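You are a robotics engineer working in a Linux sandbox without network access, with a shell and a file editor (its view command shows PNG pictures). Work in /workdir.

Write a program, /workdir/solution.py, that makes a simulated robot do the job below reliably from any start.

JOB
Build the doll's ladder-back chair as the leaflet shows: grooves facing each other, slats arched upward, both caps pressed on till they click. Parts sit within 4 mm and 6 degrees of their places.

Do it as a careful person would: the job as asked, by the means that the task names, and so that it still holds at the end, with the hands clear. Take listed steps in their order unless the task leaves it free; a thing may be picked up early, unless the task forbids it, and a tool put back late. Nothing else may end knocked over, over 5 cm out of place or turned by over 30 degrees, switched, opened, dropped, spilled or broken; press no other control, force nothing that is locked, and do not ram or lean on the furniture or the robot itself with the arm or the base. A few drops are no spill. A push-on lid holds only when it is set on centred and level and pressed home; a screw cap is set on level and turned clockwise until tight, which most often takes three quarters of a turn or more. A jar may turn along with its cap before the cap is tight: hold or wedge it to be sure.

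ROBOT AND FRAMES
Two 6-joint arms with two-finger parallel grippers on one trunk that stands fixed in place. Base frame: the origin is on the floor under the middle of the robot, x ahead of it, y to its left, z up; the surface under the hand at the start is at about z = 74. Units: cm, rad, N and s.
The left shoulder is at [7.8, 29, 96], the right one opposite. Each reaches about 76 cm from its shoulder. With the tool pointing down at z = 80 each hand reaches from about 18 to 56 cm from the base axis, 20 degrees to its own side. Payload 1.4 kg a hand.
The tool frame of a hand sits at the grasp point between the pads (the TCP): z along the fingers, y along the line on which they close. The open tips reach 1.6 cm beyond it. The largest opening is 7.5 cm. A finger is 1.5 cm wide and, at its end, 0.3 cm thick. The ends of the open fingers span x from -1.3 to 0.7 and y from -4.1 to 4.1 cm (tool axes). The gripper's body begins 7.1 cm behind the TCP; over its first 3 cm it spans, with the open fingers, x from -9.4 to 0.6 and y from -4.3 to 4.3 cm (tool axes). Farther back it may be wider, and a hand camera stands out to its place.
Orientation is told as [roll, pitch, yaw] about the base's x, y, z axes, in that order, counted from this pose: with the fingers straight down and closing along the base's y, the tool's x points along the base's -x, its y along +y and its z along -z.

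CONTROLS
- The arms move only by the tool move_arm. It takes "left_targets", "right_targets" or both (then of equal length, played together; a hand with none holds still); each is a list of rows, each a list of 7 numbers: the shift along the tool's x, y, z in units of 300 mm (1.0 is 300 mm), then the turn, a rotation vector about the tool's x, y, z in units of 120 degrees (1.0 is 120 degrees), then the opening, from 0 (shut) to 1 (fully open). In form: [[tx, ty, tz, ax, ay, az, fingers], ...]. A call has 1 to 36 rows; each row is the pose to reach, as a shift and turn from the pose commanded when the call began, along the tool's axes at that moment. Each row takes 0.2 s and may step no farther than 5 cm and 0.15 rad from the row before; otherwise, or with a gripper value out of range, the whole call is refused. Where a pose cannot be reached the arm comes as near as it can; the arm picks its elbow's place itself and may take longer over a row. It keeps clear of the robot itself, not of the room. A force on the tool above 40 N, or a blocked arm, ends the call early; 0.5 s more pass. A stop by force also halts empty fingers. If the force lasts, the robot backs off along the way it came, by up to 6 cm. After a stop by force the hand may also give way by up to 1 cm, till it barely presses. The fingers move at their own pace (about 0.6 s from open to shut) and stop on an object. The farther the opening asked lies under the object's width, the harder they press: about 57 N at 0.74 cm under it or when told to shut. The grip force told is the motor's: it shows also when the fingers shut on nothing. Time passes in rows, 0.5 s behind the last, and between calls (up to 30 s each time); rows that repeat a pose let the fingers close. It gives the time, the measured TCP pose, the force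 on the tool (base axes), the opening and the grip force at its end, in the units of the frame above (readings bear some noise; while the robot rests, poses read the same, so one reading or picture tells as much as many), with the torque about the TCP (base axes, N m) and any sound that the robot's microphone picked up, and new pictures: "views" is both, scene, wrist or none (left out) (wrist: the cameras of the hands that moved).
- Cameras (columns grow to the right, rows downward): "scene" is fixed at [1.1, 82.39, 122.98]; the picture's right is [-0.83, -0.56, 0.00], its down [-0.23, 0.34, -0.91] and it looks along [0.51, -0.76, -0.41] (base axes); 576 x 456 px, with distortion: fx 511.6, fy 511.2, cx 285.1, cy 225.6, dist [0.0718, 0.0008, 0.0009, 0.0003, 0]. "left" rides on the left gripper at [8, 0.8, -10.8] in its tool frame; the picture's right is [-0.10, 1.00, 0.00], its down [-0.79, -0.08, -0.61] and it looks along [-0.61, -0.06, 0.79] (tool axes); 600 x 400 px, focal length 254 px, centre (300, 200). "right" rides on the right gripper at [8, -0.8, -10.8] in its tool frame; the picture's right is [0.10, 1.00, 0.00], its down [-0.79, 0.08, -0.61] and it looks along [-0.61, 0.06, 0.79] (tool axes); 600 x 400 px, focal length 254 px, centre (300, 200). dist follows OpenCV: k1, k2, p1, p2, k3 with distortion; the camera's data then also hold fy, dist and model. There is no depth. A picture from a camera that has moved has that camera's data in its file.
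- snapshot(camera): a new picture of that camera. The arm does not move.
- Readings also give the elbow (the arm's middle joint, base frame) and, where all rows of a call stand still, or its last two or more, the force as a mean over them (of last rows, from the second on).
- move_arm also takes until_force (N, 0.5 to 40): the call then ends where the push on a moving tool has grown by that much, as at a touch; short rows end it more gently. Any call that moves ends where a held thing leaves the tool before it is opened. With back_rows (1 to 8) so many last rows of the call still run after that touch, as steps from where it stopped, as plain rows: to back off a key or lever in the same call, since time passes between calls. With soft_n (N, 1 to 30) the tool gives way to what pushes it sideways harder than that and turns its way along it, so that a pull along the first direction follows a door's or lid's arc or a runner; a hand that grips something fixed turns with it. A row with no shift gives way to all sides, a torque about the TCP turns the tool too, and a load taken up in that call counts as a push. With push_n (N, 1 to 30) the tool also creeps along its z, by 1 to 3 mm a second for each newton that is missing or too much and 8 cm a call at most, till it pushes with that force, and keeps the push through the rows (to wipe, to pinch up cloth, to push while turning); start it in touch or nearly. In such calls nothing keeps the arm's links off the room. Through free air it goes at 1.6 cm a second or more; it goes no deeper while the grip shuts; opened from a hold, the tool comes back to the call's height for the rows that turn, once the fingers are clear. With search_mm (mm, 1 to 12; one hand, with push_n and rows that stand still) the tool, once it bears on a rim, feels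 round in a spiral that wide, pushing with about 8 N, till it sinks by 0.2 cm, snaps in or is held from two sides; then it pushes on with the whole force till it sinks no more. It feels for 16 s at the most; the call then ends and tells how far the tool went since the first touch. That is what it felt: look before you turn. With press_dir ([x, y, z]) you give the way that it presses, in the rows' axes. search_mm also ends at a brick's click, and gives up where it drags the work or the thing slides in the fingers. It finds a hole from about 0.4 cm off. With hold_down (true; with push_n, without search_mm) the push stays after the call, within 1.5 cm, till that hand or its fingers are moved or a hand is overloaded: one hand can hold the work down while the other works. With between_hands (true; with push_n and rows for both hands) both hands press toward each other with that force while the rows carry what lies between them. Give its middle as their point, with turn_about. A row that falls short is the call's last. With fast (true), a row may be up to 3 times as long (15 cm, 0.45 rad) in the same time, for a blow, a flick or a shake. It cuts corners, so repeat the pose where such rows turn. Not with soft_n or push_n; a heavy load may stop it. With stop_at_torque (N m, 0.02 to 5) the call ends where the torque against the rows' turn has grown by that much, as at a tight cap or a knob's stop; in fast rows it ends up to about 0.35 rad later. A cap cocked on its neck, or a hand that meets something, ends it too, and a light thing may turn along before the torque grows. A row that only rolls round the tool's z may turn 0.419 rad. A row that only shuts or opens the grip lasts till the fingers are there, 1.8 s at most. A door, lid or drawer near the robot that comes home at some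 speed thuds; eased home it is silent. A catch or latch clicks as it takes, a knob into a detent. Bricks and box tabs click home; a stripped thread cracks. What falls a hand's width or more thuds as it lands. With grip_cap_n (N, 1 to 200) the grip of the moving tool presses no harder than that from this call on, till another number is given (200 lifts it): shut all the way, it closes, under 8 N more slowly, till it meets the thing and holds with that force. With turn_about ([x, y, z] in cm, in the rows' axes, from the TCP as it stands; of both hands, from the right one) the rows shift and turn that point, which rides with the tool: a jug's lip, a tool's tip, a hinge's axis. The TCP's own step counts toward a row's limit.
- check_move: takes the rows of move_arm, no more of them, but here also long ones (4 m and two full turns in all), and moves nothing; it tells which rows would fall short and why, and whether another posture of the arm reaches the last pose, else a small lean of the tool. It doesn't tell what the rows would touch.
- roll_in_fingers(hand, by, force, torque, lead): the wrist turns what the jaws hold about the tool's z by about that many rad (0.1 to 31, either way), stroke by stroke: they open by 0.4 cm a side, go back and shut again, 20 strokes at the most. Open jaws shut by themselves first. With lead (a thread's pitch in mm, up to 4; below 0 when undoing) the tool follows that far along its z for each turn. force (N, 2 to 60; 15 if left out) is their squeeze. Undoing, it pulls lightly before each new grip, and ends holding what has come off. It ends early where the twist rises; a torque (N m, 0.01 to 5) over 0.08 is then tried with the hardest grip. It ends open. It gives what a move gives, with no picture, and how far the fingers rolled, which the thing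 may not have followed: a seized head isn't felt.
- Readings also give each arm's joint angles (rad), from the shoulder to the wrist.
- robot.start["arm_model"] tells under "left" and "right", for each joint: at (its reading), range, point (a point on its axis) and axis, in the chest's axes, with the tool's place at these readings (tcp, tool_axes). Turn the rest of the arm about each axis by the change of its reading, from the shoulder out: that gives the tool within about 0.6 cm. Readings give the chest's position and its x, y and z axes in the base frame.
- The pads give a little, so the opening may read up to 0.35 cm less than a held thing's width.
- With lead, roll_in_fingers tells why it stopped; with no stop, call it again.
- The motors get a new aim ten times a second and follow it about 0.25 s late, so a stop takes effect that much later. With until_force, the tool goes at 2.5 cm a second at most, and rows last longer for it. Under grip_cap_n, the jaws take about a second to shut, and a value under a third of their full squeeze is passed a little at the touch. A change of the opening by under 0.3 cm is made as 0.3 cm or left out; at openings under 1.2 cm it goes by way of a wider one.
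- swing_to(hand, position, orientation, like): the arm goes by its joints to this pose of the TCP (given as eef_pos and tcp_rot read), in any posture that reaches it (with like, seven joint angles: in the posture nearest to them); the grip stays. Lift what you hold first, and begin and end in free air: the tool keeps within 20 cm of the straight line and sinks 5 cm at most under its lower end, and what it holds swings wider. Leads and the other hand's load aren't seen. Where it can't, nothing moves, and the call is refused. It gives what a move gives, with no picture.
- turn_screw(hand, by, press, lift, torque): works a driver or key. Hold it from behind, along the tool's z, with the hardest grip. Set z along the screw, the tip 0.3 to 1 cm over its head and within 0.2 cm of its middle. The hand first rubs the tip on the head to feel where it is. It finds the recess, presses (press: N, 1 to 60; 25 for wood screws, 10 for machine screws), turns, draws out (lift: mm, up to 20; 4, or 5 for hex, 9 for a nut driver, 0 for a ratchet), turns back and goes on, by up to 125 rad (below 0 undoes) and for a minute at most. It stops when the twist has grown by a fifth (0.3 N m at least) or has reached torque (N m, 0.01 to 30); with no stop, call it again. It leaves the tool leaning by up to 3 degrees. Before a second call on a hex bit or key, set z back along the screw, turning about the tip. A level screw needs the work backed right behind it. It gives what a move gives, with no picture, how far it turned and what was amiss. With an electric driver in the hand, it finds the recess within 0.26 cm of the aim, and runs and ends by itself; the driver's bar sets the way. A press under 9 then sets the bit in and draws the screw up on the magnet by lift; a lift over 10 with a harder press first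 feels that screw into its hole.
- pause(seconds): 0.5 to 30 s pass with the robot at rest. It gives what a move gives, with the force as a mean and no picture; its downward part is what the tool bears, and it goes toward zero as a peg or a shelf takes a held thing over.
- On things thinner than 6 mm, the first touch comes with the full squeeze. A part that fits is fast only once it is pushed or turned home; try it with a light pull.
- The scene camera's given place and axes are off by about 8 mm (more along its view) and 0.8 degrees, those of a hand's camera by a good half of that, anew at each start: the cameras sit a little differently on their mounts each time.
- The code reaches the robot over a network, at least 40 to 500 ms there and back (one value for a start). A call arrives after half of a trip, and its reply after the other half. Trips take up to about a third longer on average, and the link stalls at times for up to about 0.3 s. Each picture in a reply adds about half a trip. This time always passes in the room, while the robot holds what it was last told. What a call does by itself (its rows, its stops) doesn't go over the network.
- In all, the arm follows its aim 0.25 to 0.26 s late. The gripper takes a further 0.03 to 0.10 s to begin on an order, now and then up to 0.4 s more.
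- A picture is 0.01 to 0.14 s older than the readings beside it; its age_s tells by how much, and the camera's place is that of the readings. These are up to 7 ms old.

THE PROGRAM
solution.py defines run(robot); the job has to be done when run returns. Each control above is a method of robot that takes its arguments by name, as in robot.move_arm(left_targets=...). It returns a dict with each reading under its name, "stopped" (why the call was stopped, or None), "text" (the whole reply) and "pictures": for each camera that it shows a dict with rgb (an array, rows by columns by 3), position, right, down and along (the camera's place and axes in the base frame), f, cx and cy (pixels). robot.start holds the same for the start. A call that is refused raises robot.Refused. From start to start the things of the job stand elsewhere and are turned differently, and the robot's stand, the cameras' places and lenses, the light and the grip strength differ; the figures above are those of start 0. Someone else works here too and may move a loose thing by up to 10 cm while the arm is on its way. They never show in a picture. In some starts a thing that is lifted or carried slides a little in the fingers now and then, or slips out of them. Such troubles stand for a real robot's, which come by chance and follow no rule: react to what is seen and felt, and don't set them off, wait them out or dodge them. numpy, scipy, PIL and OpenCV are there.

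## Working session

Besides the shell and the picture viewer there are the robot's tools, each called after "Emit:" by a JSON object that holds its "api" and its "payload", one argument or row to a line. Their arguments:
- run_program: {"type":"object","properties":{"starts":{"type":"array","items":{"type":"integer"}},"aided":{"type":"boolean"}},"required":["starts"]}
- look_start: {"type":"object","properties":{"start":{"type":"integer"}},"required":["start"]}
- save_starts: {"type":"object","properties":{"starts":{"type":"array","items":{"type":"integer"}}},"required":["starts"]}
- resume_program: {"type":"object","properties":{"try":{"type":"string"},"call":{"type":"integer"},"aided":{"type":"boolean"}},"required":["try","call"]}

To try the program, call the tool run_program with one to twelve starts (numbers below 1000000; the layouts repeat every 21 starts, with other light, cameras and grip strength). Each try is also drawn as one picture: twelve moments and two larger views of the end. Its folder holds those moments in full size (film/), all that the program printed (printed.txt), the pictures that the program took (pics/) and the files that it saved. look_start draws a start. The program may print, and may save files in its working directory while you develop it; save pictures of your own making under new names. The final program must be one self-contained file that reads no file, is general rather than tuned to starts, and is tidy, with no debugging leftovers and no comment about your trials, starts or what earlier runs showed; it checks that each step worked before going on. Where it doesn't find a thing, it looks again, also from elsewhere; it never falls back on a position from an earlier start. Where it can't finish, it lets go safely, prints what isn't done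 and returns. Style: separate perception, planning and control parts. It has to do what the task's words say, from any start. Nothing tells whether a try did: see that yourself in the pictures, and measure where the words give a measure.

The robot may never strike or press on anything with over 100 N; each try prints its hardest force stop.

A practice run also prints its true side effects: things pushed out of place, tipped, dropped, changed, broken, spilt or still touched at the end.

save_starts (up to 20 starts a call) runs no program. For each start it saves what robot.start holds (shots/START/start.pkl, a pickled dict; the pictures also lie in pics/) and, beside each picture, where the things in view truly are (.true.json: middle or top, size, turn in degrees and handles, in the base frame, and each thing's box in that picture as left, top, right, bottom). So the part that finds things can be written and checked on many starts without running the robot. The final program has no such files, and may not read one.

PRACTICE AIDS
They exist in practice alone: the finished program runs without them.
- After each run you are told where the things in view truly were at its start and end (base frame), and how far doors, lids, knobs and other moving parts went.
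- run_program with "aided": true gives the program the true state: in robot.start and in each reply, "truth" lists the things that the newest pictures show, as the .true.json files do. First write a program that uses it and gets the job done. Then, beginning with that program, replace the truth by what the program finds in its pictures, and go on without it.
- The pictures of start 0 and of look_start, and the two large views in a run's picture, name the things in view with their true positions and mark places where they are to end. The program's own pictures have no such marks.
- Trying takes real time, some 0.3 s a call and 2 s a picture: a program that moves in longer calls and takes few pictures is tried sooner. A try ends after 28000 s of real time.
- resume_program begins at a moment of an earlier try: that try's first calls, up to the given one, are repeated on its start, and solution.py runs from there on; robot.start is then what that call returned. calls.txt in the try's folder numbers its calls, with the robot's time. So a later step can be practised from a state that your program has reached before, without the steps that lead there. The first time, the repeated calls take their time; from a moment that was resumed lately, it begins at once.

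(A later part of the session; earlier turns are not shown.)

View /workdir/tmp/a0.png

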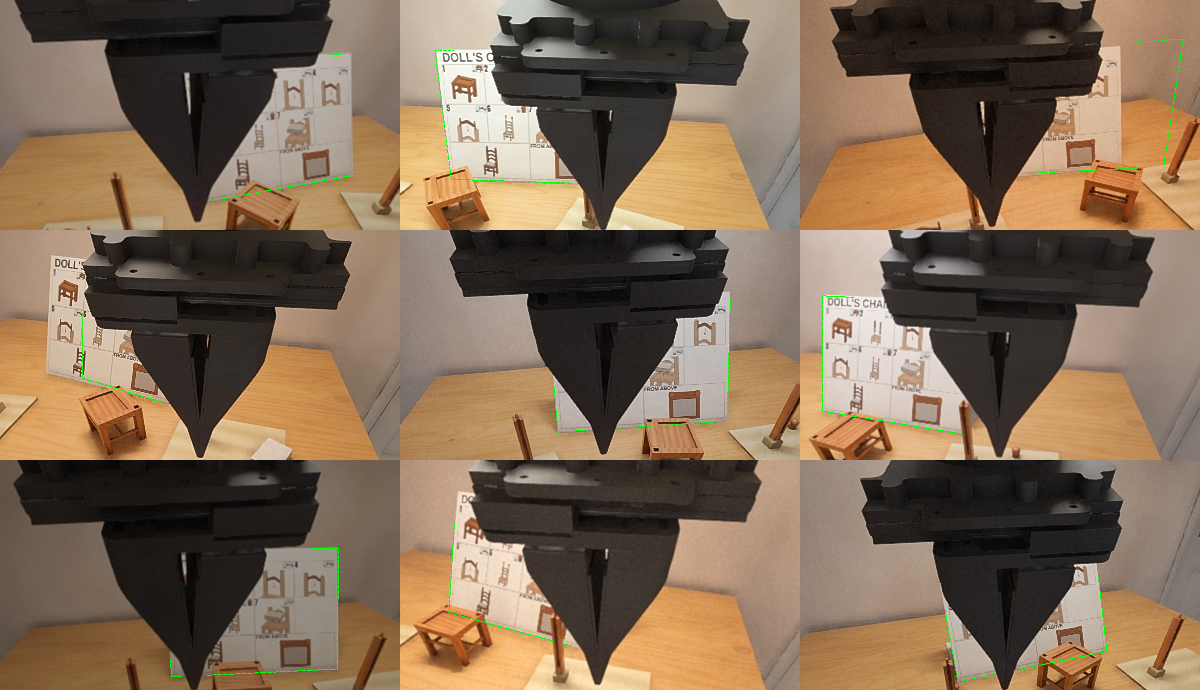

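```bash
cd /workdir; ls; wc -l src/*; cat src/p2b_scene.py
```

```text
__pycache__
bak
dev
pics
runs
shots
solution.py
src
src_v1
start0
tmp
   137 src/p0_geometry.py
   247 src/p1_models.py
    62 src/p1b_kin.py
   467 src/p2_perception.py
   307 src/p2b_scene.py
   422 src/p3b_planner.py
   171 src/p4_control.py
   304 src/p5_handling.py
   298 src/p6_job.py
  2415 total


# One way in which a kind of thing can rest, and how its tint then stands out. `probes` are pairs of points
# inside and outside it, tried at each of `yaws` every `step` cm; `rests` are the poses that look alike to them.
Pattern = namedtuple('Pattern', 'tint probes yaws step rests doubt')


def border_probes(long, wide, z, margin, count):
    """Pairs of points just inside and just outside a level rectangle."""
    pairs = []
    for m, along in itertools.product((-1, 1), np.linspace(-0.7, 0.7, count)):
        pairs.append([(m * (long + out), along * wide, z) for out in (-margin, margin)])
        pairs.append([(along * long, m * (wide + out), z) for out in (-margin, margin)])
    return np.array(pairs)


def strip_probes(middle, aside, beyond):
    """Pairs of points on the middle line of a strip, and beside it or beyond its ends."""
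    pairs = [(point, point + m * aside) for point in middle for m in (-1, 1)]
    return np.array(pairs + [(middle[0], middle[0] - beyond), (middle[-1], middle[-1] + beyond)])


def turned(step, rest=np.eye(4), span=360):
    return [turn(Z, yaw) @ rest for yaw in range(0, span, step)]


def post_pattern(slope, doubt):
    """A post that lies, or leans on something, with either end down."""
    axis = shift(z=POST_HALF + 7 * np.sin(np.radians(slope))) @ turn(Y, 90 - slope)
    rests = [axis @ turn(X, flip) @ shift(z=-PIN_TOP / 2) @ roll for flip in (0, 180) for roll in turned(90)]
    probes = apply(axis, strip_probes(np.linspace(-6.5, 6.5, 8)[:, None] * Z, 1.9 * Y, 2.5 * Z))
    return Pattern('wood', probes, range(0, 360 if slope else 180, 6), 0.7, rests, doubt)


def patterns_for(kind):
    askew = spread(0.5, 0.5, 0.4, 7, 7, 7)
    if kind == 'board':
        return [Pattern('board', border_probes(12.25, 12.25, BOARD_TOP, 1.6, 5), range(0, 90, 6), 1.2, turned(90), flat(1, 4))]
    if kind == 'leaflet':
        probes = [[(0, y, z) for z in (1.5, -1.5)] for y in np.linspace(-17, 17, 8)]
        probes += [[(0, m * (LEAFLET_HALF + out), z) for out in (-1.5, 1.5)] for m in (-1, 1) for z in (2, 4, 6)]
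        return [Pattern('pad', apply(LEAFLET_LEAN, probes), range(-20, 21, 4), 1.2, [np.eye(4)], spread(0.8, 0.8, 0.1, 0, 3, 3))]
    if kind == 'frame':
        return [Pattern('wood', border_probes(4.7, 4.7, SEAT_Z, 1.4, 4), range(0, 90, 15), 1.0, turned(30), flat(1.6, 9))]
    if kind == 'pad':
        return [Pattern('pad', border_probes(PAD_X, PAD_Y, 1.3, 1.0, 3), range(0, 180, 15), 0.8, turned(45, span=180), flat(0.7, 12))]
    if kind == 'cap':
        rests = [np.eye(4)] + turned(45, shift(-1.25, 0, COLLAR_RADIUS) @ turn(Y, 86))
        return [Pattern('wood', np.stack([circle(0.3, 1.2, 10), circle(2.0, 1.2, 10)], 1), [0], 0.4, rests, flat(0.5, 15))]
    if kind == 'post':
        return [post_pattern(slope, askew) for slope in (0, 12, 25, 38, 52)]
    xs = np.linspace(-3.3, 3.3, 7)
    middle, lying = np.c_[xs, 0 * xs, slat_band(xs).mean(0)], shift(0, -1.8, 0.2) @ turn(X, -90)
    return [Pattern('wood', strip_probes(apply(rest, middle), 1.3 * rest[:3, 2], 1.4 * X), range(0, span, 12), 0.5, [rest], askew)
            for rest, span in ((lying, 360), (np.eye(4), 180))]


class Scene(Tracker):
    """The things of the job: where they are, and how to find them when they are not known."""

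    def __init__(self, start):
        super().__init__(start)
        post, slat, cap = post_shape(), slat_shape(), CapShape()
        racks = [(-5, y) for y in (7, 0, -7)]
        self.frame, self.pad = self._new('frame', frame_shape()), self._new('pad', pad_shape())
        self.posts = [self._new('post', post) for _ in range(2)]
        self.slats = [self._new('slat', slat) for _ in racks]
        self.caps = [self._new('cap', cap) for _ in range(2)]
        self.boards = [self._new('board', board_shape((6, 6), racks)), self._new('board', board_shape((-6, 6), []))]
        self.setting = self.boards + [self._new('leaflet', leaflet_shape())]
        self.holders = {'post': [(board, shift(x, 6, BOARD_TOP) @ turn(Z, -90)) for board, x in zip(self.boards[::-1], (-6, 6))],
                        'slat': [(self.boards[0], shift(*rack, BOARD_TOP)) for rack in racks]}
        for part, holder in zip(self.posts + self.slats, self.holders['post'] + self.holders['slat']):
            part.parent, part.T = holder
            self.loosen(part, spread(0.04, 0.04, 0.03, 1 if part.kind == 'slat' else 0.3, 0.3, 0.7))
        self.decoys = []        # places that looked like a part from afar but not from close by

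    def _new(self, kind, shape):
        self.things.append(self.add(Node(kind, shape=shape), spread()))
        return self.things[-1]

    def known(self):
        return [thing for thing in self.things if thing.known]

    def family(self, head):
        """A thing and all that rides on it."""
        return [thing for thing in self.things if head in thing.lineage]

    def fitted(self, parts):
        """Those of the parts that are in the chair, the lowest first."""
        return sorted((part for part in parts if self.frame in part.lineage), key=lambda part: part.position[2])

    def forget(self, head):
        for thing in self.family(head):
            thing.known = False
            self.doubted.discard(thing)
        head.parent, head.T = None, head.world

    @staticmethod
    @contextmanager
    def ignoring(part):
        """Leaves a part out of looking and planning for a while."""
        part.known = False
        try:
            yield
        finally:
            part.known = True

    def distrust(self, part):
        """Notes that a loose part was not to be had where it seemed to be."""
        if not part.held:
            self.decoys.append(part.centre)
            self.forget(part)

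    def ground(self, points):
        """The height of the table or board under each point."""
        height = np.full(np.shape(points)[:-1], TABLE_Z)
        for board in self.boards:
            if board.known:
                over = (np.abs(apply(inverse(board.world), points)[..., :2]) < (12, 12.5)).all(-1)
                height = np.where(over, TABLE_Z + BOARD_TOP, height)
        return height

    def vacant(self, part, places):
        """Those of the places (host and pose in it) that no other part of this kind takes up."""
        others = [thing for thing in self.known() if thing.kind == part.kind and thing is not part]
        return [(host, T) for host, T in places
                if host.known and not any(other.parent is host and gap(other.T, T)[0] < 2.5 for other in others)]

    def places(self, part):
        """Where a part may go in the chair as it stands: pairs of a host and a pose in it."""
        if part.kind == 'post':
            places = self.vacant(part, [(self.frame, socket) for socket in SOCKETS])
        elif part.kind == 'cap':
            places = self.vacant(part, [(post, T) for post in self.fitted(self.posts) for T in turned(20, ON_PIN)])
        else:
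            place = RUNGS[(self.fitted(self.slats) + [part]).index(part)] if part.kind == 'slat' else SEAT
            places = [(self.frame, place @ way) for way in EITHER_WAY]
        if self.fitted([part]):
            return [min(places, key=lambda place: np.dot(gap(place[0].world @ place[1], part.world), (100, 1)))]
        return places

    def misfit(self, part):
        """How far, and by what angle, a part in the chair is from its place."""
        (host, place), centre = self.places(part)[0], part.shape.centre
        T = inverse(place) @ part.seen_from(host)
        return np.linalg.norm(apply(T, centre) - centre), tilt(T) if part.kind == 'cap' else gap(T, np.eye(4))[1]

    def in_grooves(self, slat):
        """The poses at which a slat could have come to rest between the posts."""
        (frame, lowest), doubt = self.places(slat)[0], spread(0.1, 0.1, 0.3, 1, 1.5, 1)
        return [(frame, raised(lowest, height), doubt) for height in np.arange(0, GROOVES_TOP[2, 3] - lowest[2, 3] - 0.4, 0.7)]

    def in_seat(self):
        """The poses at which the pad could have come to rest: flat in the recess, or with one edge on its rim."""
        options = [(self.frame, SEAT, spread(0.04, 0.04, 0.02, 0.3, 0.3, 0.5))]
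        for way, overlap in itertools.product((X, -X, Y, -Y), (0.2, 0.6, 1.1)):
            half = abs(way) @ (PAD_X, PAD_Y, 0)
            slope = turn(np.cross(way, Z), np.degrees((SEAT_Z - RECESS_Z) / (2 * half - overlap)))
            doubt = spread(*0.04 + 0.15 * abs(way[:2]), 0.02, 0.4, 0.4, 1.0)
            options.append((self.frame, SEAT @ shift(*overlap * way) @ about(-half * way, slope), doubt))
        return options

    def _niches(self, part):
        """The holders, and the places in the chair, that a lost part could have fallen into."""
        holders = [(host, T @ roll, spread(0.6, 0.15, 0.4, 5, 7, 4)) for host, T in self.vacant(part, self.holders.get(part.kind, []))
                   for roll in turned(90 if part.kind == 'post' else 360)]
        if not self.frame.known or part in self.setting:
            return holders
        if part.kind == 'slat':
            return holders + (self.in_grooves(part) if len(self.fitted(self.posts)) == 2 else [])
        if part.kind == 'pad':
            return self.in_seat()
        places = dict(self.places(part)).items() if part.kind == 'cap' else self.places(part)
        return holders + [(host, T, spread(0.1, 0.1, 0.4, 3, 3, 3)) for host, T in places]

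    def _unexplained(self, view):
        """The pixels that show neither a hand nor a thing that is known."""
        mask = np.zeros(view.image.shape[:2], np.uint8)
        to_camera = inverse(view.camera.world)
        for node in self.blockers():
            for solid in node.shape.solids if node.kind != 'board' else ():
                points = apply(node.world, solid)
                if apply(to_camera, points)[:, 2].min() > 1:
                    cv2.fillConvexPoly(mask, cv2.convexHull(view.project(points)[0].round().astype(np.int32)), 1)
        return cv2.dilate(mask, np.ones((5, 5))) == 0

    def _spots(self, thing, step, within):
        """Points on all that a thing could rest on, up to some distance from where it was last."""
        spots = corners(np.arange(26, 68, step), np.arange(-62, 62, step), [TABLE_Z])
        spots = spots[np.linalg.norm(spots[:, :2] - thing.centre[:2], axis=1) < within]
        spots[:, 2] = self.ground(spots)
        if thing in self.setting:
            return spots[spots[:, 2] == TABLE_Z]
        on_seat = (np.linalg.norm(spots - self.frame.position, axis=1) < 5) & self.frame.known
        return np.vstack([spots, spots[on_seat] + (SEAT_Z + RECESS_Z) / 2 * Z])

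    def _sightings(self, views, pattern, spots):
        """The spots at which a pattern stands out in the views, each with how clearly."""
        tints = {view: np.where(self._unexplained(view), view.tints[pattern.tint], np.nan) for view in views}

        def contrasts(view, points):
            pixels, shown = view.project(points)
            values = np.where(shown, tints[view][view.index(pixels)], np.nan)
            return np.tanh(1.5 * (values[..., 0] - values[..., 1]))

        scores = []
        for yaw in pattern.yaws:
            contrast = np.hstack([contrasts(view, spots[:, None, None] + apply(turn(Z, yaw), pattern.probes)) for view in views])
            scores.append(np.nansum(contrast, 1) / np.maximum(np.isfinite(contrast).sum(1) + 1, 0.7 * len(pattern.probes)))
        scores, sightings = np.array(scores), []
        while scores.size and scores.max() > 0.3 and len(sightings) < 8:
            k, best = np.unravel_index(scores.argmax(), scores.shape)
            close = np.linalg.norm(spots - spots[best], axis=1) < np.abs(pattern.probes[..., :2]).max()
            close &= spots[:, 2] == spots[best, 2]
            middle = spots[close & (scores[k] > 0.95 * scores[k, best])].mean(0)
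            sightings.append((scores[k, best], shift(*middle[:2], spots[best, 2]) @ turn(Z, pattern.yaws[k])))
            scores[:, close] = 0
        return sightings

    def choose(self, thing, options):
        """Fits a thing from each of some supposed places (arguments of `put`) and keeps the best. Gives its match."""
        before, views, family, outcomes = self.save(), list(self.views.values()), self.family(thing), []
        for number, option in enumerate(options):
            self.restore(before)
            self.put(thing, *option)
            for member in family:
                member.known = True
            for view in sorted(views, key=lambda view: np.linalg.norm(view.camera.position - thing.position)):
                self.fit([view], family)
            outcomes.append((self.evidence(views, family), -number, self.save()))
        _, number, state = max(outcomes)
        self.restore(state)
        matches = [self.match([view], member) for view in views for member in family]
        matches = [match for match in matches if match is not None]
        return (np.mean(matches) + min(matches)) / 2 if matches else 0.0, -number

    def gauge(self, part):
        """Finds how a part sits in the fingers, however far it may have slid down in them."""
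        tool, before = part.parent, self.save()
        outcomes = []
        for drop in np.arange(0, self.overhang(part), 0.9):
            self.restore(before)
            part.T = inverse(tool.world) @ raised(part.world, -drop)
            self.jolt(part, 4)
            self.fit(self.views.values(), [part])
            outcomes.append(((self.match(self.views.values(), part) or 0.0) + 0.04 * (drop == 0), -drop, self.save()))
        DBG('gauge', np.array([outcome[0] for outcome in outcomes]))
        self.restore(max(outcomes)[2] if max(outcomes)[0] > self.SURE_MATCH else before)

    @staticmethod
    def overhang(part):
        """How far a held part could slide down before it left the fingers."""
        return max(part.vertices[:, 2].max() - apply(part.parent.world, 1.6 * Z)[2], 0.5)

    def bite(self, slat):
        """How deep the ends of a slat reach into the grooves, at the least."""
        ends = apply(slat.world, [(m * SLAT_OUTER, 0, SLAT_HEIGHT / 2) for m in (-1, 1)])
        return min(POST_HALF - apply(inverse(post.world), ends)[:, 0].min() for post in self.posts)

    def grooved(self, slat):
        return self.bite(slat) > 0.2

    def _rest_at(self, thing, T, pattern):
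        """Tries each way of resting at a place, and again round the best one. Gives the match."""
        match, number = self.choose(thing, [(None, T @ rest, pattern.doubt, T) for rest in pattern.rests])
        if match > self.FAIR_MATCH / 2:
            T = thing.world @ inverse(pattern.rests[number])
            match, _ = self.choose(thing, [(None, T @ rest, pattern.doubt, T) for rest in pattern.rests])
        return match

    def _buried(self, thing):
        """The share of a thing that would lie inside other things than those which hold it."""
        points = apply(thing.world, (thing.shape.skin + thing.shape.centre) / 2)
        others = [other for other in self.known() if other.lineage[-1] is not thing.lineage[-1]]
        return sum((other.shape.distance(apply(inverse(other.world), points)) < -0.1).mean() for other in others)

    def find(self, thing, within=np.inf, least=Tracker.SURE_MATCH):
        """Looks for a thing in the current views, up to some distance from where it was last."""
        self.forget(thing)
        before, outcomes = self.save(), [(least, self.save())]
        views = list(self.views.values())
        groups = [[view] for view in views] if thing.kind in ('board', 'frame') else [views]
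        sightings = [(score, T, pattern) for pattern in patterns_for(thing.kind) for group in groups
                     for score, T in self._sightings(group, pattern, self._spots(thing, pattern.step, within))]
        for score, T, pattern in [(0, None, None)] + sorted(sightings, key=lambda sighting: -sighting[0])[:8]:
            self.restore(before)
            if pattern:
                match = self._rest_at(thing, T, pattern)
            else:
                match = self.choose(thing, self._niches(thing))[0] if self._niches(thing) else 0.0
            match -= 0.5 * self._buried(thing) + 0.1 * any(np.linalg.norm(thing.centre - decoy) < 2 for decoy in self.decoys)
            if match > 0.3: DBG('   try', thing.kind, score, match, thing.centre, tilt(thing.world))  #DEV
            outcomes.append((match, self.save()))
            if match > self.CLEAR_MATCH:
                break
        self.restore(max(outcomes, key=lambda outcome: outcome[0])[1])
        return thing.known

    def lies_otherwise(self, part):
        """Whether another way of resting at the same spot explains the views better."""
        if part.parent or part in (self.frame, self.pad):
            return False
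        before, needed = self.save(), self.evidence(self.views.values(), [part]) + self.TELLING_EVIDENCE / 2
        better = self.find(part, 3) and self.evidence(self.views.values(), [part]) > needed
        self.restore(before)
        return better
```

```bash
cd /workdir; cat src/p1_models.py; cat dev/s42.py; cat dev/s27.py; cat dev/fake.py
```

```text
# =============================================================================
# Models
# =============================================================================
# A part's origin is the middle of its underside. The chair's back is at +y,
# a post's groove faces its +x, and a slat's length lies along its x.

SEAT_Z = 8.5
SOCKET_X, SOCKET_Y = 4.2, 3.59
RECESS_X, RECESS_Y, RECESS_Z = 3.86, (-3.59, 2.11), 7.95
POST_HALF, TENON, GROOVE_FOOT, POST_TOP, PIN_TOP = 0.735, 1.81, 3.8, 14.8, 15.7
SLAT_OUTER, BAND_END, SLAT_HEIGHT = 3.84, 3.43, 3.6
BALL_RADIUS, BALL_Z, COLLAR_RADIUS = 0.94, 1.55, 0.84
PAD_X, PAD_Y, PAD_TOP = 3.78, 2.78, 1.67
BOARD_TOP = 0.8
LEAFLET_HALF, LEAFLET_HEIGHT, LEAFLET_LEAN = 21.0, 29.7, turn(Y, 27)

# Where the parts belong: posts, slats and pad in the frame, a cap on its post.
SOCKETS = [shift(m * SOCKET_X, SOCKET_Y, SEAT_Z - TENON) @ turn(Z, 90 + 90 * m) for m in (-1, 1)]
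GROOVES_TOP = shift(0, SOCKET_Y, SEAT_Z - TENON + POST_TOP)
RUNGS = [shift(0, SOCKET_Y, SEAT_Z - TENON + GROOVE_FOOT + level * SLAT_HEIGHT) for level in range(3)]
SEAT = shift(0, np.mean(RECESS_Y), RECESS_Z)
ON_PIN = shift(z=POST_TOP)
EITHER_WAY = [turn(Z, 0), turn(Z, 180)]


class Shape:
    """Convex solids, which hide and block, and the edges that a camera sees."""

    def __init__(self, spacing=0.15):
        self.spacing, self.solids, self.lines = spacing, [], []

    def solid(self, points):
        self.solids.append(np.array(points, float))

    def line(self, *points):
        self.lines += zip(points, points[1:])

    def ring(self, xs, ys, z):
        self.line(*[(xs[i], ys[j], z) for i, j in ((0, 0), (1, 0), (1, 1), (0, 1), (0, 0))])

    def uprights(self, xs, ys, zs):
        for x, y in itertools.product(xs, ys):
            self.line((x, y, zs[0]), (x, y, zs[1]))

    def box(self, xs, ys, zs, rings=(0, 1)):
        self.solid(corners(xs, ys, zs))
        self.uprights(xs, ys, zs)
        for end in rings:
            self.ring(xs, ys, zs[end])

    @cached_property
    def vertices(self):
        return np.vstack(self.solids)

    @cached_property
    def centre(self):
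        return (self.vertices.min(0) + self.vertices.max(0)) / 2

    @cached_property
    def radius(self):
        return np.linalg.norm(self.vertices - self.centre, axis=1).max()

    @cached_property
    def faces(self):
        """The planes of all solids, and the index at which each solid's begin."""
        planes = [np.unique(ConvexHull(solid).equations.round(5), axis=0) for solid in self.solids]
        return np.vstack(planes), np.cumsum([0] + [len(p) for p in planes[:-1]])

    @cached_property
    def skin(self):
        """Points spread over the surface, for distance checks."""
        lines = [(solid[a], solid[b]) for solid in self.solids for face in ConvexHull(solid).simplices
                 for a, b in itertools.combinations(face, 2)]
        points = np.vstack([self.vertices, sample_lines(lines, 0.7)[0]])
        return points[np.unique(np.floor(points / (4 * self.spacing)), axis=0, return_index=True)[1]]

    @cached_property
    def edges(self):
        return sample_lines(self.lines, self.spacing)

    def outline(self, eye):
        """Points on the edges, the step to the next point, and each point's edge."""
        return self.edges

    def distance(self, points):
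        planes, starts = self.faces
        return np.maximum.reduceat(points @ planes[:, :3].T + planes[:, 3], starts, axis=1).min(1)

    def hides(self, eye, points, grow):
        """Which of the points are hidden from the eye, with the solids grown a little."""
        planes, starts = self.faces
        rate = (points - eye) @ planes[:, :3].T + 1e-12
        hit = (grow - planes[:, :3] @ eye - planes[:, 3]) / rate
        enter = np.maximum.reduceat(np.where(rate < 0, hit, -np.inf), starts, axis=1)
        leave = np.minimum.reduceat(np.where(rate > 0, hit, np.inf), starts, axis=1)
        return ((enter < leave) & (enter > 0) & (enter < 1)).any(1)


def sample_lines(lines, spacing):
    lines = np.array(lines, float)
    spans = lines[:, 1] - lines[:, 0]
    counts = np.maximum(1, np.round(np.linalg.norm(spans, axis=1) / spacing)).astype(int)
    edge = np.repeat(np.arange(len(lines)), counts)
    along = np.concatenate([(np.arange(count) + 0.5) / count for count in counts])
    return lines[edge, 0] + along[:, None] * spans[edge], (spans / counts[:, None])[edge], edge


class CapShape(Shape):
    """A ball on a collar; its outline depends on where it is seen from."""

    def __init__(self):
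        super().__init__(0.1)
        self.solid(np.vstack([circle(COLLAR_RADIUS, z, 12) for z in (0, 0.95)]))
        ball = np.vstack([circle(np.cos(a), np.sin(a), 8) for a in np.radians([-70, -35, 0, 35, 70])])
        self.solid(ball * BALL_RADIUS + BALL_Z * Z)

    def outline(self, eye):
        toward = eye - BALL_Z * Z
        sine = min(BALL_RADIUS / np.linalg.norm(toward), 1.0)
        across = unit(np.cross(toward, Z) + 1e-9 * X)
        axes = np.array([across, np.cross(unit(toward), across), unit(toward)])
        ball = BALL_RADIUS * circle(np.sqrt(1 - sine ** 2), sine, 40) @ axes + BALL_Z * Z
        lines = [pair for loop in (ball, circle(COLLAR_RADIUS, 0, 40)) for pair in zip(loop, np.roll(loop, 1, 0))]
        lines += [(foot, foot + 0.95 * Z) for foot in (across * COLLAR_RADIUS, -across * COLLAR_RADIUS)]
        points, steps, edge = sample_lines(lines, self.spacing)
        return points, steps, np.where(edge < 80, edge // 5, edge)


def frame_shape():
    shape = Shape()
    wide, deep, under = 4.99, 4.38, 7.25
    shape.ring((-wide, wide), (-deep, deep), SEAT_Z)
    for z in (SEAT_Z, RECESS_Z):
        shape.ring((-RECESS_X, RECESS_X), RECESS_Y, z)
    shape.line((-wide, 2.82, under), (-wide, -deep, under), (wide, -deep, under), (wide, 2.82, under))
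    shape.line((-3.46, deep, under), (3.46, deep, under))
    shape.solid(corners((-wide, wide), (-deep, deep), (under, RECESS_Z)))
    for m, inner in zip((-1, 1), RECESS_Y):
        shape.solid(corners((-wide, wide), (inner, m * deep), (under, SEAT_Z)))
        shape.solid(corners((m * RECESS_X, m * wide), (-deep, deep), (under, SEAT_Z)))
        shape.ring((m * SOCKET_X - 0.475, m * SOCKET_X + 0.475), (SOCKET_Y - 0.475, SOCKET_Y + 0.475), SEAT_Z)
        shape.uprights([m * wide], (-deep, deep), (under, SEAT_Z))
        shape.box((m * 3.46, m * wide), (2.82, deep), (0, under), rings=[0])
        shape.box((m * 3.84, m * 4.89), (-4.32, -3.15), (0, under), rings=[0])
        shape.solid(corners((m * 4.09, m * 4.51), (-3.15, 2.82), (2.64, 3.29)))
        for x, z in itertools.product((m * 4.09, m * 4.51), (2.64, 3.29)):
            shape.line((x, -3.15, z), (x, 2.82, z))
    for x, ys, zs in ((4.09, (-0.33, 0.1), (2.77, 3.17)), (3.81, (-3.92, -3.45), (4.05, 4.7))):
        shape.solid(corners((-x, x), ys, zs))
        for y, z in itertools.product(ys, zs):
            shape.line((-x, y, z), (x, y, z))
    return shape


def post_shape():
    shape = Shape()
    half, tenon, slot, floor, foot = POST_HALF, 0.445, 0.26, 0.31, GROOVE_FOOT
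    square = (-half, half)
    shape.box((-tenon, tenon), (-tenon, tenon), (0, TENON), rings=[0])
    shape.ring(square, square, TENON)
    shape.uprights(square, square, (TENON, POST_TOP))
    shape.line((-half, half, POST_TOP), (-half, -half, POST_TOP))
    shape.line((half, slot, foot), (half, -slot, foot))
    shape.solid(corners((-half, floor), square, (TENON, POST_TOP)))
    shape.solid(corners(square, square, (TENON, foot)))
    shape.solid(np.vstack([circle(0.25, z, 8) for z in (POST_TOP, PIN_TOP)]))
    for m in (-1, 1):
        shape.line(*[(x, m * y, POST_TOP) for x, y in ((-half, half), (half, half), (half, slot), (floor, slot))])
        shape.line((half, m * slot, foot), (half, m * slot, POST_TOP))
        shape.solid(corners(square, (m * slot, m * half), (TENON, POST_TOP)))
    return shape


def slat_band(x):
    """The heights of the lower and upper edge of a slat's arched band."""
    arch = 0.5 + 0.5 * np.cos(np.pi * x / BAND_END)
    return np.array([0.9 + 1.17 * arch, 2.08 + 1.27 * arch])


def slat_shape():
    shape = Shape()
    faces, outer = (-0.2, 0.2), SLAT_OUTER
    for m in (-1, 1):
        shape.solid(corners((m * BAND_END, m * outer), faces, (0, SLAT_HEIGHT)))
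        shape.uprights([m * outer], faces, (0, SLAT_HEIGHT))
        for z, band in zip((0, SLAT_HEIGHT), slat_band(BAND_END)):
            shape.ring((m * BAND_END, m * outer), faces, z)
            shape.uprights([m * BAND_END], faces, (z, band))
    xs = np.linspace(-BAND_END, BAND_END, 13)
    curves = [np.c_[xs, np.full(13, y), zs] for y in faces for zs in slat_band(xs)]
    for curve in curves:
        shape.line(*curve)
    for k in range(12):
        shape.solid(np.vstack([curve[k:k + 2] + [-0.03 * X, 0.03 * X] for curve in curves]))
    return shape


def pad_shape():
    shape = Shape()
    shape.box((-PAD_X, PAD_X), (-PAD_Y, PAD_Y), (0, 0.55))
    shape.box((-3.71, 3.71), (-2.72, 2.72), (0.55, PAD_TOP), rings=[1])
    return shape


def board_shape(holder, racks):
    shape = Shape(0.3)
    shape.solid(corners((-12, 12), (-12.5, 12.5), (0, BOARD_TOP)))
    shape.ring((-12, 12), (-12.5, 12.5), BOARD_TOP)
    for (x, y), long, wide, top in [(holder, 1.27, 1.27, 2.58)] + [(rack, 4.39, 0.73, 1.58) for rack in racks]:
        shape.box((x - long, x + long), (y - wide, y + wide), (BOARD_TOP, top))
    return shape


def leaflet_shape():
    """The leaflet, which leans back from its foot."""
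    shape, sides = Shape(0.3), (-LEAFLET_HALF, LEAFLET_HALF)
    sheet = apply(LEAFLET_LEAN, corners((0, 0.2), sides, (0, LEAFLET_HEIGHT)))
    shape.solid(sheet)
    shape.line(*sheet[[0, 1, 3, 2, 0]])
    shape.skin = apply(LEAFLET_LEAN, corners([0], np.linspace(*sides, 25), np.linspace(0, LEAFLET_HEIGHT, 18)))
    return shape


def finger_shape(m):
    """The finger on the side m of the tool's y, with its pad at y = 0."""
    shape = Shape()
    front = np.array([(0.62, 0.26, 1.6), (0.72, 0.41, 0.3), (0.72, 0.67, -1.18), (0.75, 2.19, -4.84)]) * (1, m, 1)
    back = np.array([(0.6, 0, 1.6), (-0.57, 0, 1.58), (-2.59, 0, -1.11), (-3.83, 0, -3.14)])
    shape.line(*front[::-1], *back)
    shape.solid(np.vstack([front[:3], front[:3] * (1, 0, 1), back[:3], back[:3] + 0.26 * m * Y]))
    shape.solid(np.vstack([front[2:], front[2:] * (1, 0, 1), back[2:], back[2:] + 0.5 * m * Y,
                           corners((-7.0, 0.7), (0, 2.5 * m), [-7.0]), [(0.7, 2.5 * m, -5.8)]]))
    return shape


def palm_shape(camera):
    """The gripper's body with the wrist, the camera and its stalk."""
    shape = Shape(0.3)
    shape.solid(corners((-9.4, 0.6), (-4.3, 4.3), (-10.2, -7.0)))
    shape.solid(corners((-7.0, 0.7), (-3.5, 3.5), (-7.0, -6.0)))
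    shape.solid(np.vstack([circle(4.0, z, 8) for z in (-21, -10)]) - 4.4 * X)
    lens = apply(camera, corners((-1.2, 1.2), (-1.2, 1.2), (-2.2, 0.6)))
    shape.solid(lens)
    shape.solid(np.vstack([corners(*[(c - 0.6, c + 0.6) for c in end]) for end in ((-1.5, 0, -13), lens.mean(0))]))
    return shape
from lib import *
import lib
first=pickle.load(open('../tmp/first.pkl','rb')); lib.DBG=lambda *a:0; ims=[]
for name,log in list(first.items())[int(sys.argv[1])::2]:
    b=Builder(Dummy(log[0]['r'])); sc=b.scene; sc.calibrate(); sc.follow(log[1]['r'],'left'); sc.follow(log[2]['r'],'right')
    for l in log[3:5]: sc.see(l['kw']['camera'],l['r']['pictures'][l['kw']['camera']])
    for th in sc.boards: sc.find(th,np.inf,.5)
    th=sc.setting[2]; t=time.time(); ok=sc.find(th,np.inf,.3)
    print(name,'%.0fs'%(time.time()-t),ok,th.position,tw(th.T)[3:],[sc.match([v],th) and round(sc.match([v],th),2).item() for v in sc.views.values()],flush=True)
    ims+=[overlay(sc,v,[th],s=1) for v in sc.views.values()]
sheet('../tmp/a%s.png'%sys.argv[1],[i[:230,100:500] for i in ims[:9]],3)
from lib import *
import lib
first=pickle.load(open('../tmp/first.pkl','rb')); lib.DBG=lambda *a:0
for name,log in list(first.items())[int(sys.argv[1])::2]:
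    b=Builder(Dummy(log[0]['r'])); sc=b.scene; t=time.time(); sc.calibrate(); sc.follow(log[1]['r'],'left'); sc.follow(log[2]['r'],'right')
    for l in log[3:5]: sc.see(l['kw']['camera'],l['r']['pictures'][l['kw']['camera']])
    for th in sc.boards+[b.frame]+b.to_do():
        if not th.known and th.parent is None: sc.find(th,14,.62) or sc.find(th,np.inf,.5 if th.kind in('board','frame') else .57)
    tr=[t for l in log for t in l['r'].get('truth',[])]
    print(name,'%.0fs'%(time.time()-t),[(th.kind[:2],round(float(min(np.linalg.norm(np.array(x['centre'])-th.centre) for x in tr if x['name'].endswith(th.kind))),1),int(tilt(th.world))) if th.known else None for th in [sc.frame,sc.pad]+sc.caps],flush=True)
from lib import *
import lib, traceback
def truth_of(s):
    th=[]
    for f in glob.glob(f'/workdir/shots/{s}/pics/*.true.json'):
        for t in json.load(open(f))['things']:
            if not any(u['name']==t['name'] and np.linalg.norm(np.subtract(u['centre'],t['centre']))<.5 for u in th): th.append(t)
    return th
class Fake:
    def __init__(s,start): s.start=start; s.r=dict(start); s.r['stopped']=None; s.r['text']='heard: snap'; s.rows=0; s.calls=0
    def move_arm(s,**kw):
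        h=[h for h in SIDES if h+'_targets' in kw][0]; rows=np.array(kw[h+'_targets']); assert len(rows)<=36
        T0=last=read_pose(s.r,h); s.rows+=len(rows); s.calls+=1
        for row in rows:
            T=T0@from_twist(row[:6]*np.repeat([30,np.radians(120)],3)); d,a=gap(last,T); assert d<5 and a<8.59,(d,a); last=T; assert 0<=row[6]<=1
        s.r=dict(s.r); s.r[h+'_eef_pos']=T[:3,3]; s.r[h+'_tcp_rot']=Rotation.from_matrix((T@FINGERS_DOWN)[:3,:3]).as_euler('xyz'); s.r[h+'_width']=max(row[6]*7.5,s.hold.get(h,0))
        if row[6]>0: s.hold.pop(h,0)
        return s.r
    hold={}
def setup(s):
    st=pickle.load(open(f'../shots/{s}/start.pkl','rb')); R=Fake(st); R.hold={}; b=Builder(R); sc=b.scene; th=truth_of(s)
    P=lambda t: shift(*t['centre'][:2],t['foot_top_z'][0])@turn(Z,t['yaw'])
    get=lambda n: sorted([t for t in th if n in t['name']],key=lambda t:-t['centre'][1])
    for n,things in (('frame',[sc.frame]),('pad',[sc.pad]),('cap',sc.caps),('board',sc.boards)):
        for x,t in zip(things,get(n)): sc.put(x,None,P(t),spread())
    for p in sc.posts+sc.slats: p.known=True
    for x in sc.things:
        if not x.known: print('  no truth for',x.kind); sc.put(x,None,shift(29,47,74),spread())
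    b.gauge=lambda a:0; b.look=lambda *a,**k: set(); sc.calibrate=lambda:0; sc.lies_otherwise=lambda p:False; sc.report=['aaa99']; sc.choose=lambda t,o:(sc.put(t,*o[0]) or 1,0)
    for a in b.arms.values():
        def grip(w,a=a,g=a.grip): R.hold[a.side]=w-.08; return g(w)
        a.grip=grip
    return b,R
if __name__=='__main__':
    v='-v' in sys.argv; lib.SKEW=float(os.environ.get('SKEW',20))
    for s in [int(a) for a in sys.argv[1:] if a!='-v']:
        b,R=setup(s); notes=[]
        lib.DBG=(lambda *a: print(*a)) if v else (lambda *a: notes.append(a[0][:4]+':'+a[1][0]) if a[0] in('post','slat','cap','pad','shove') else notes.append('%.1f'%a[1]) if a[0]=='slid' else notes.append('<%s>'%a[3].replace('far ','').replace('off ','').replace('seat ','')) if a[0]=='view' else notes.append('HO') if a[0]=='hand over' else 0)
        lib.Builder=lambda r: b; t=time.time()
        try: run(R); res='ok'
        except Exception as e: res=repr(e)+' '+' '.join(x.name for x in traceback.extract_tb(e.__traceback__)[2:])
        lib.Builder=Builder
        print(s,res,'cpu %.0f rows %d calls %d'%(time.time()-t,R.rows,R.calls),*notes,flush=True)
```

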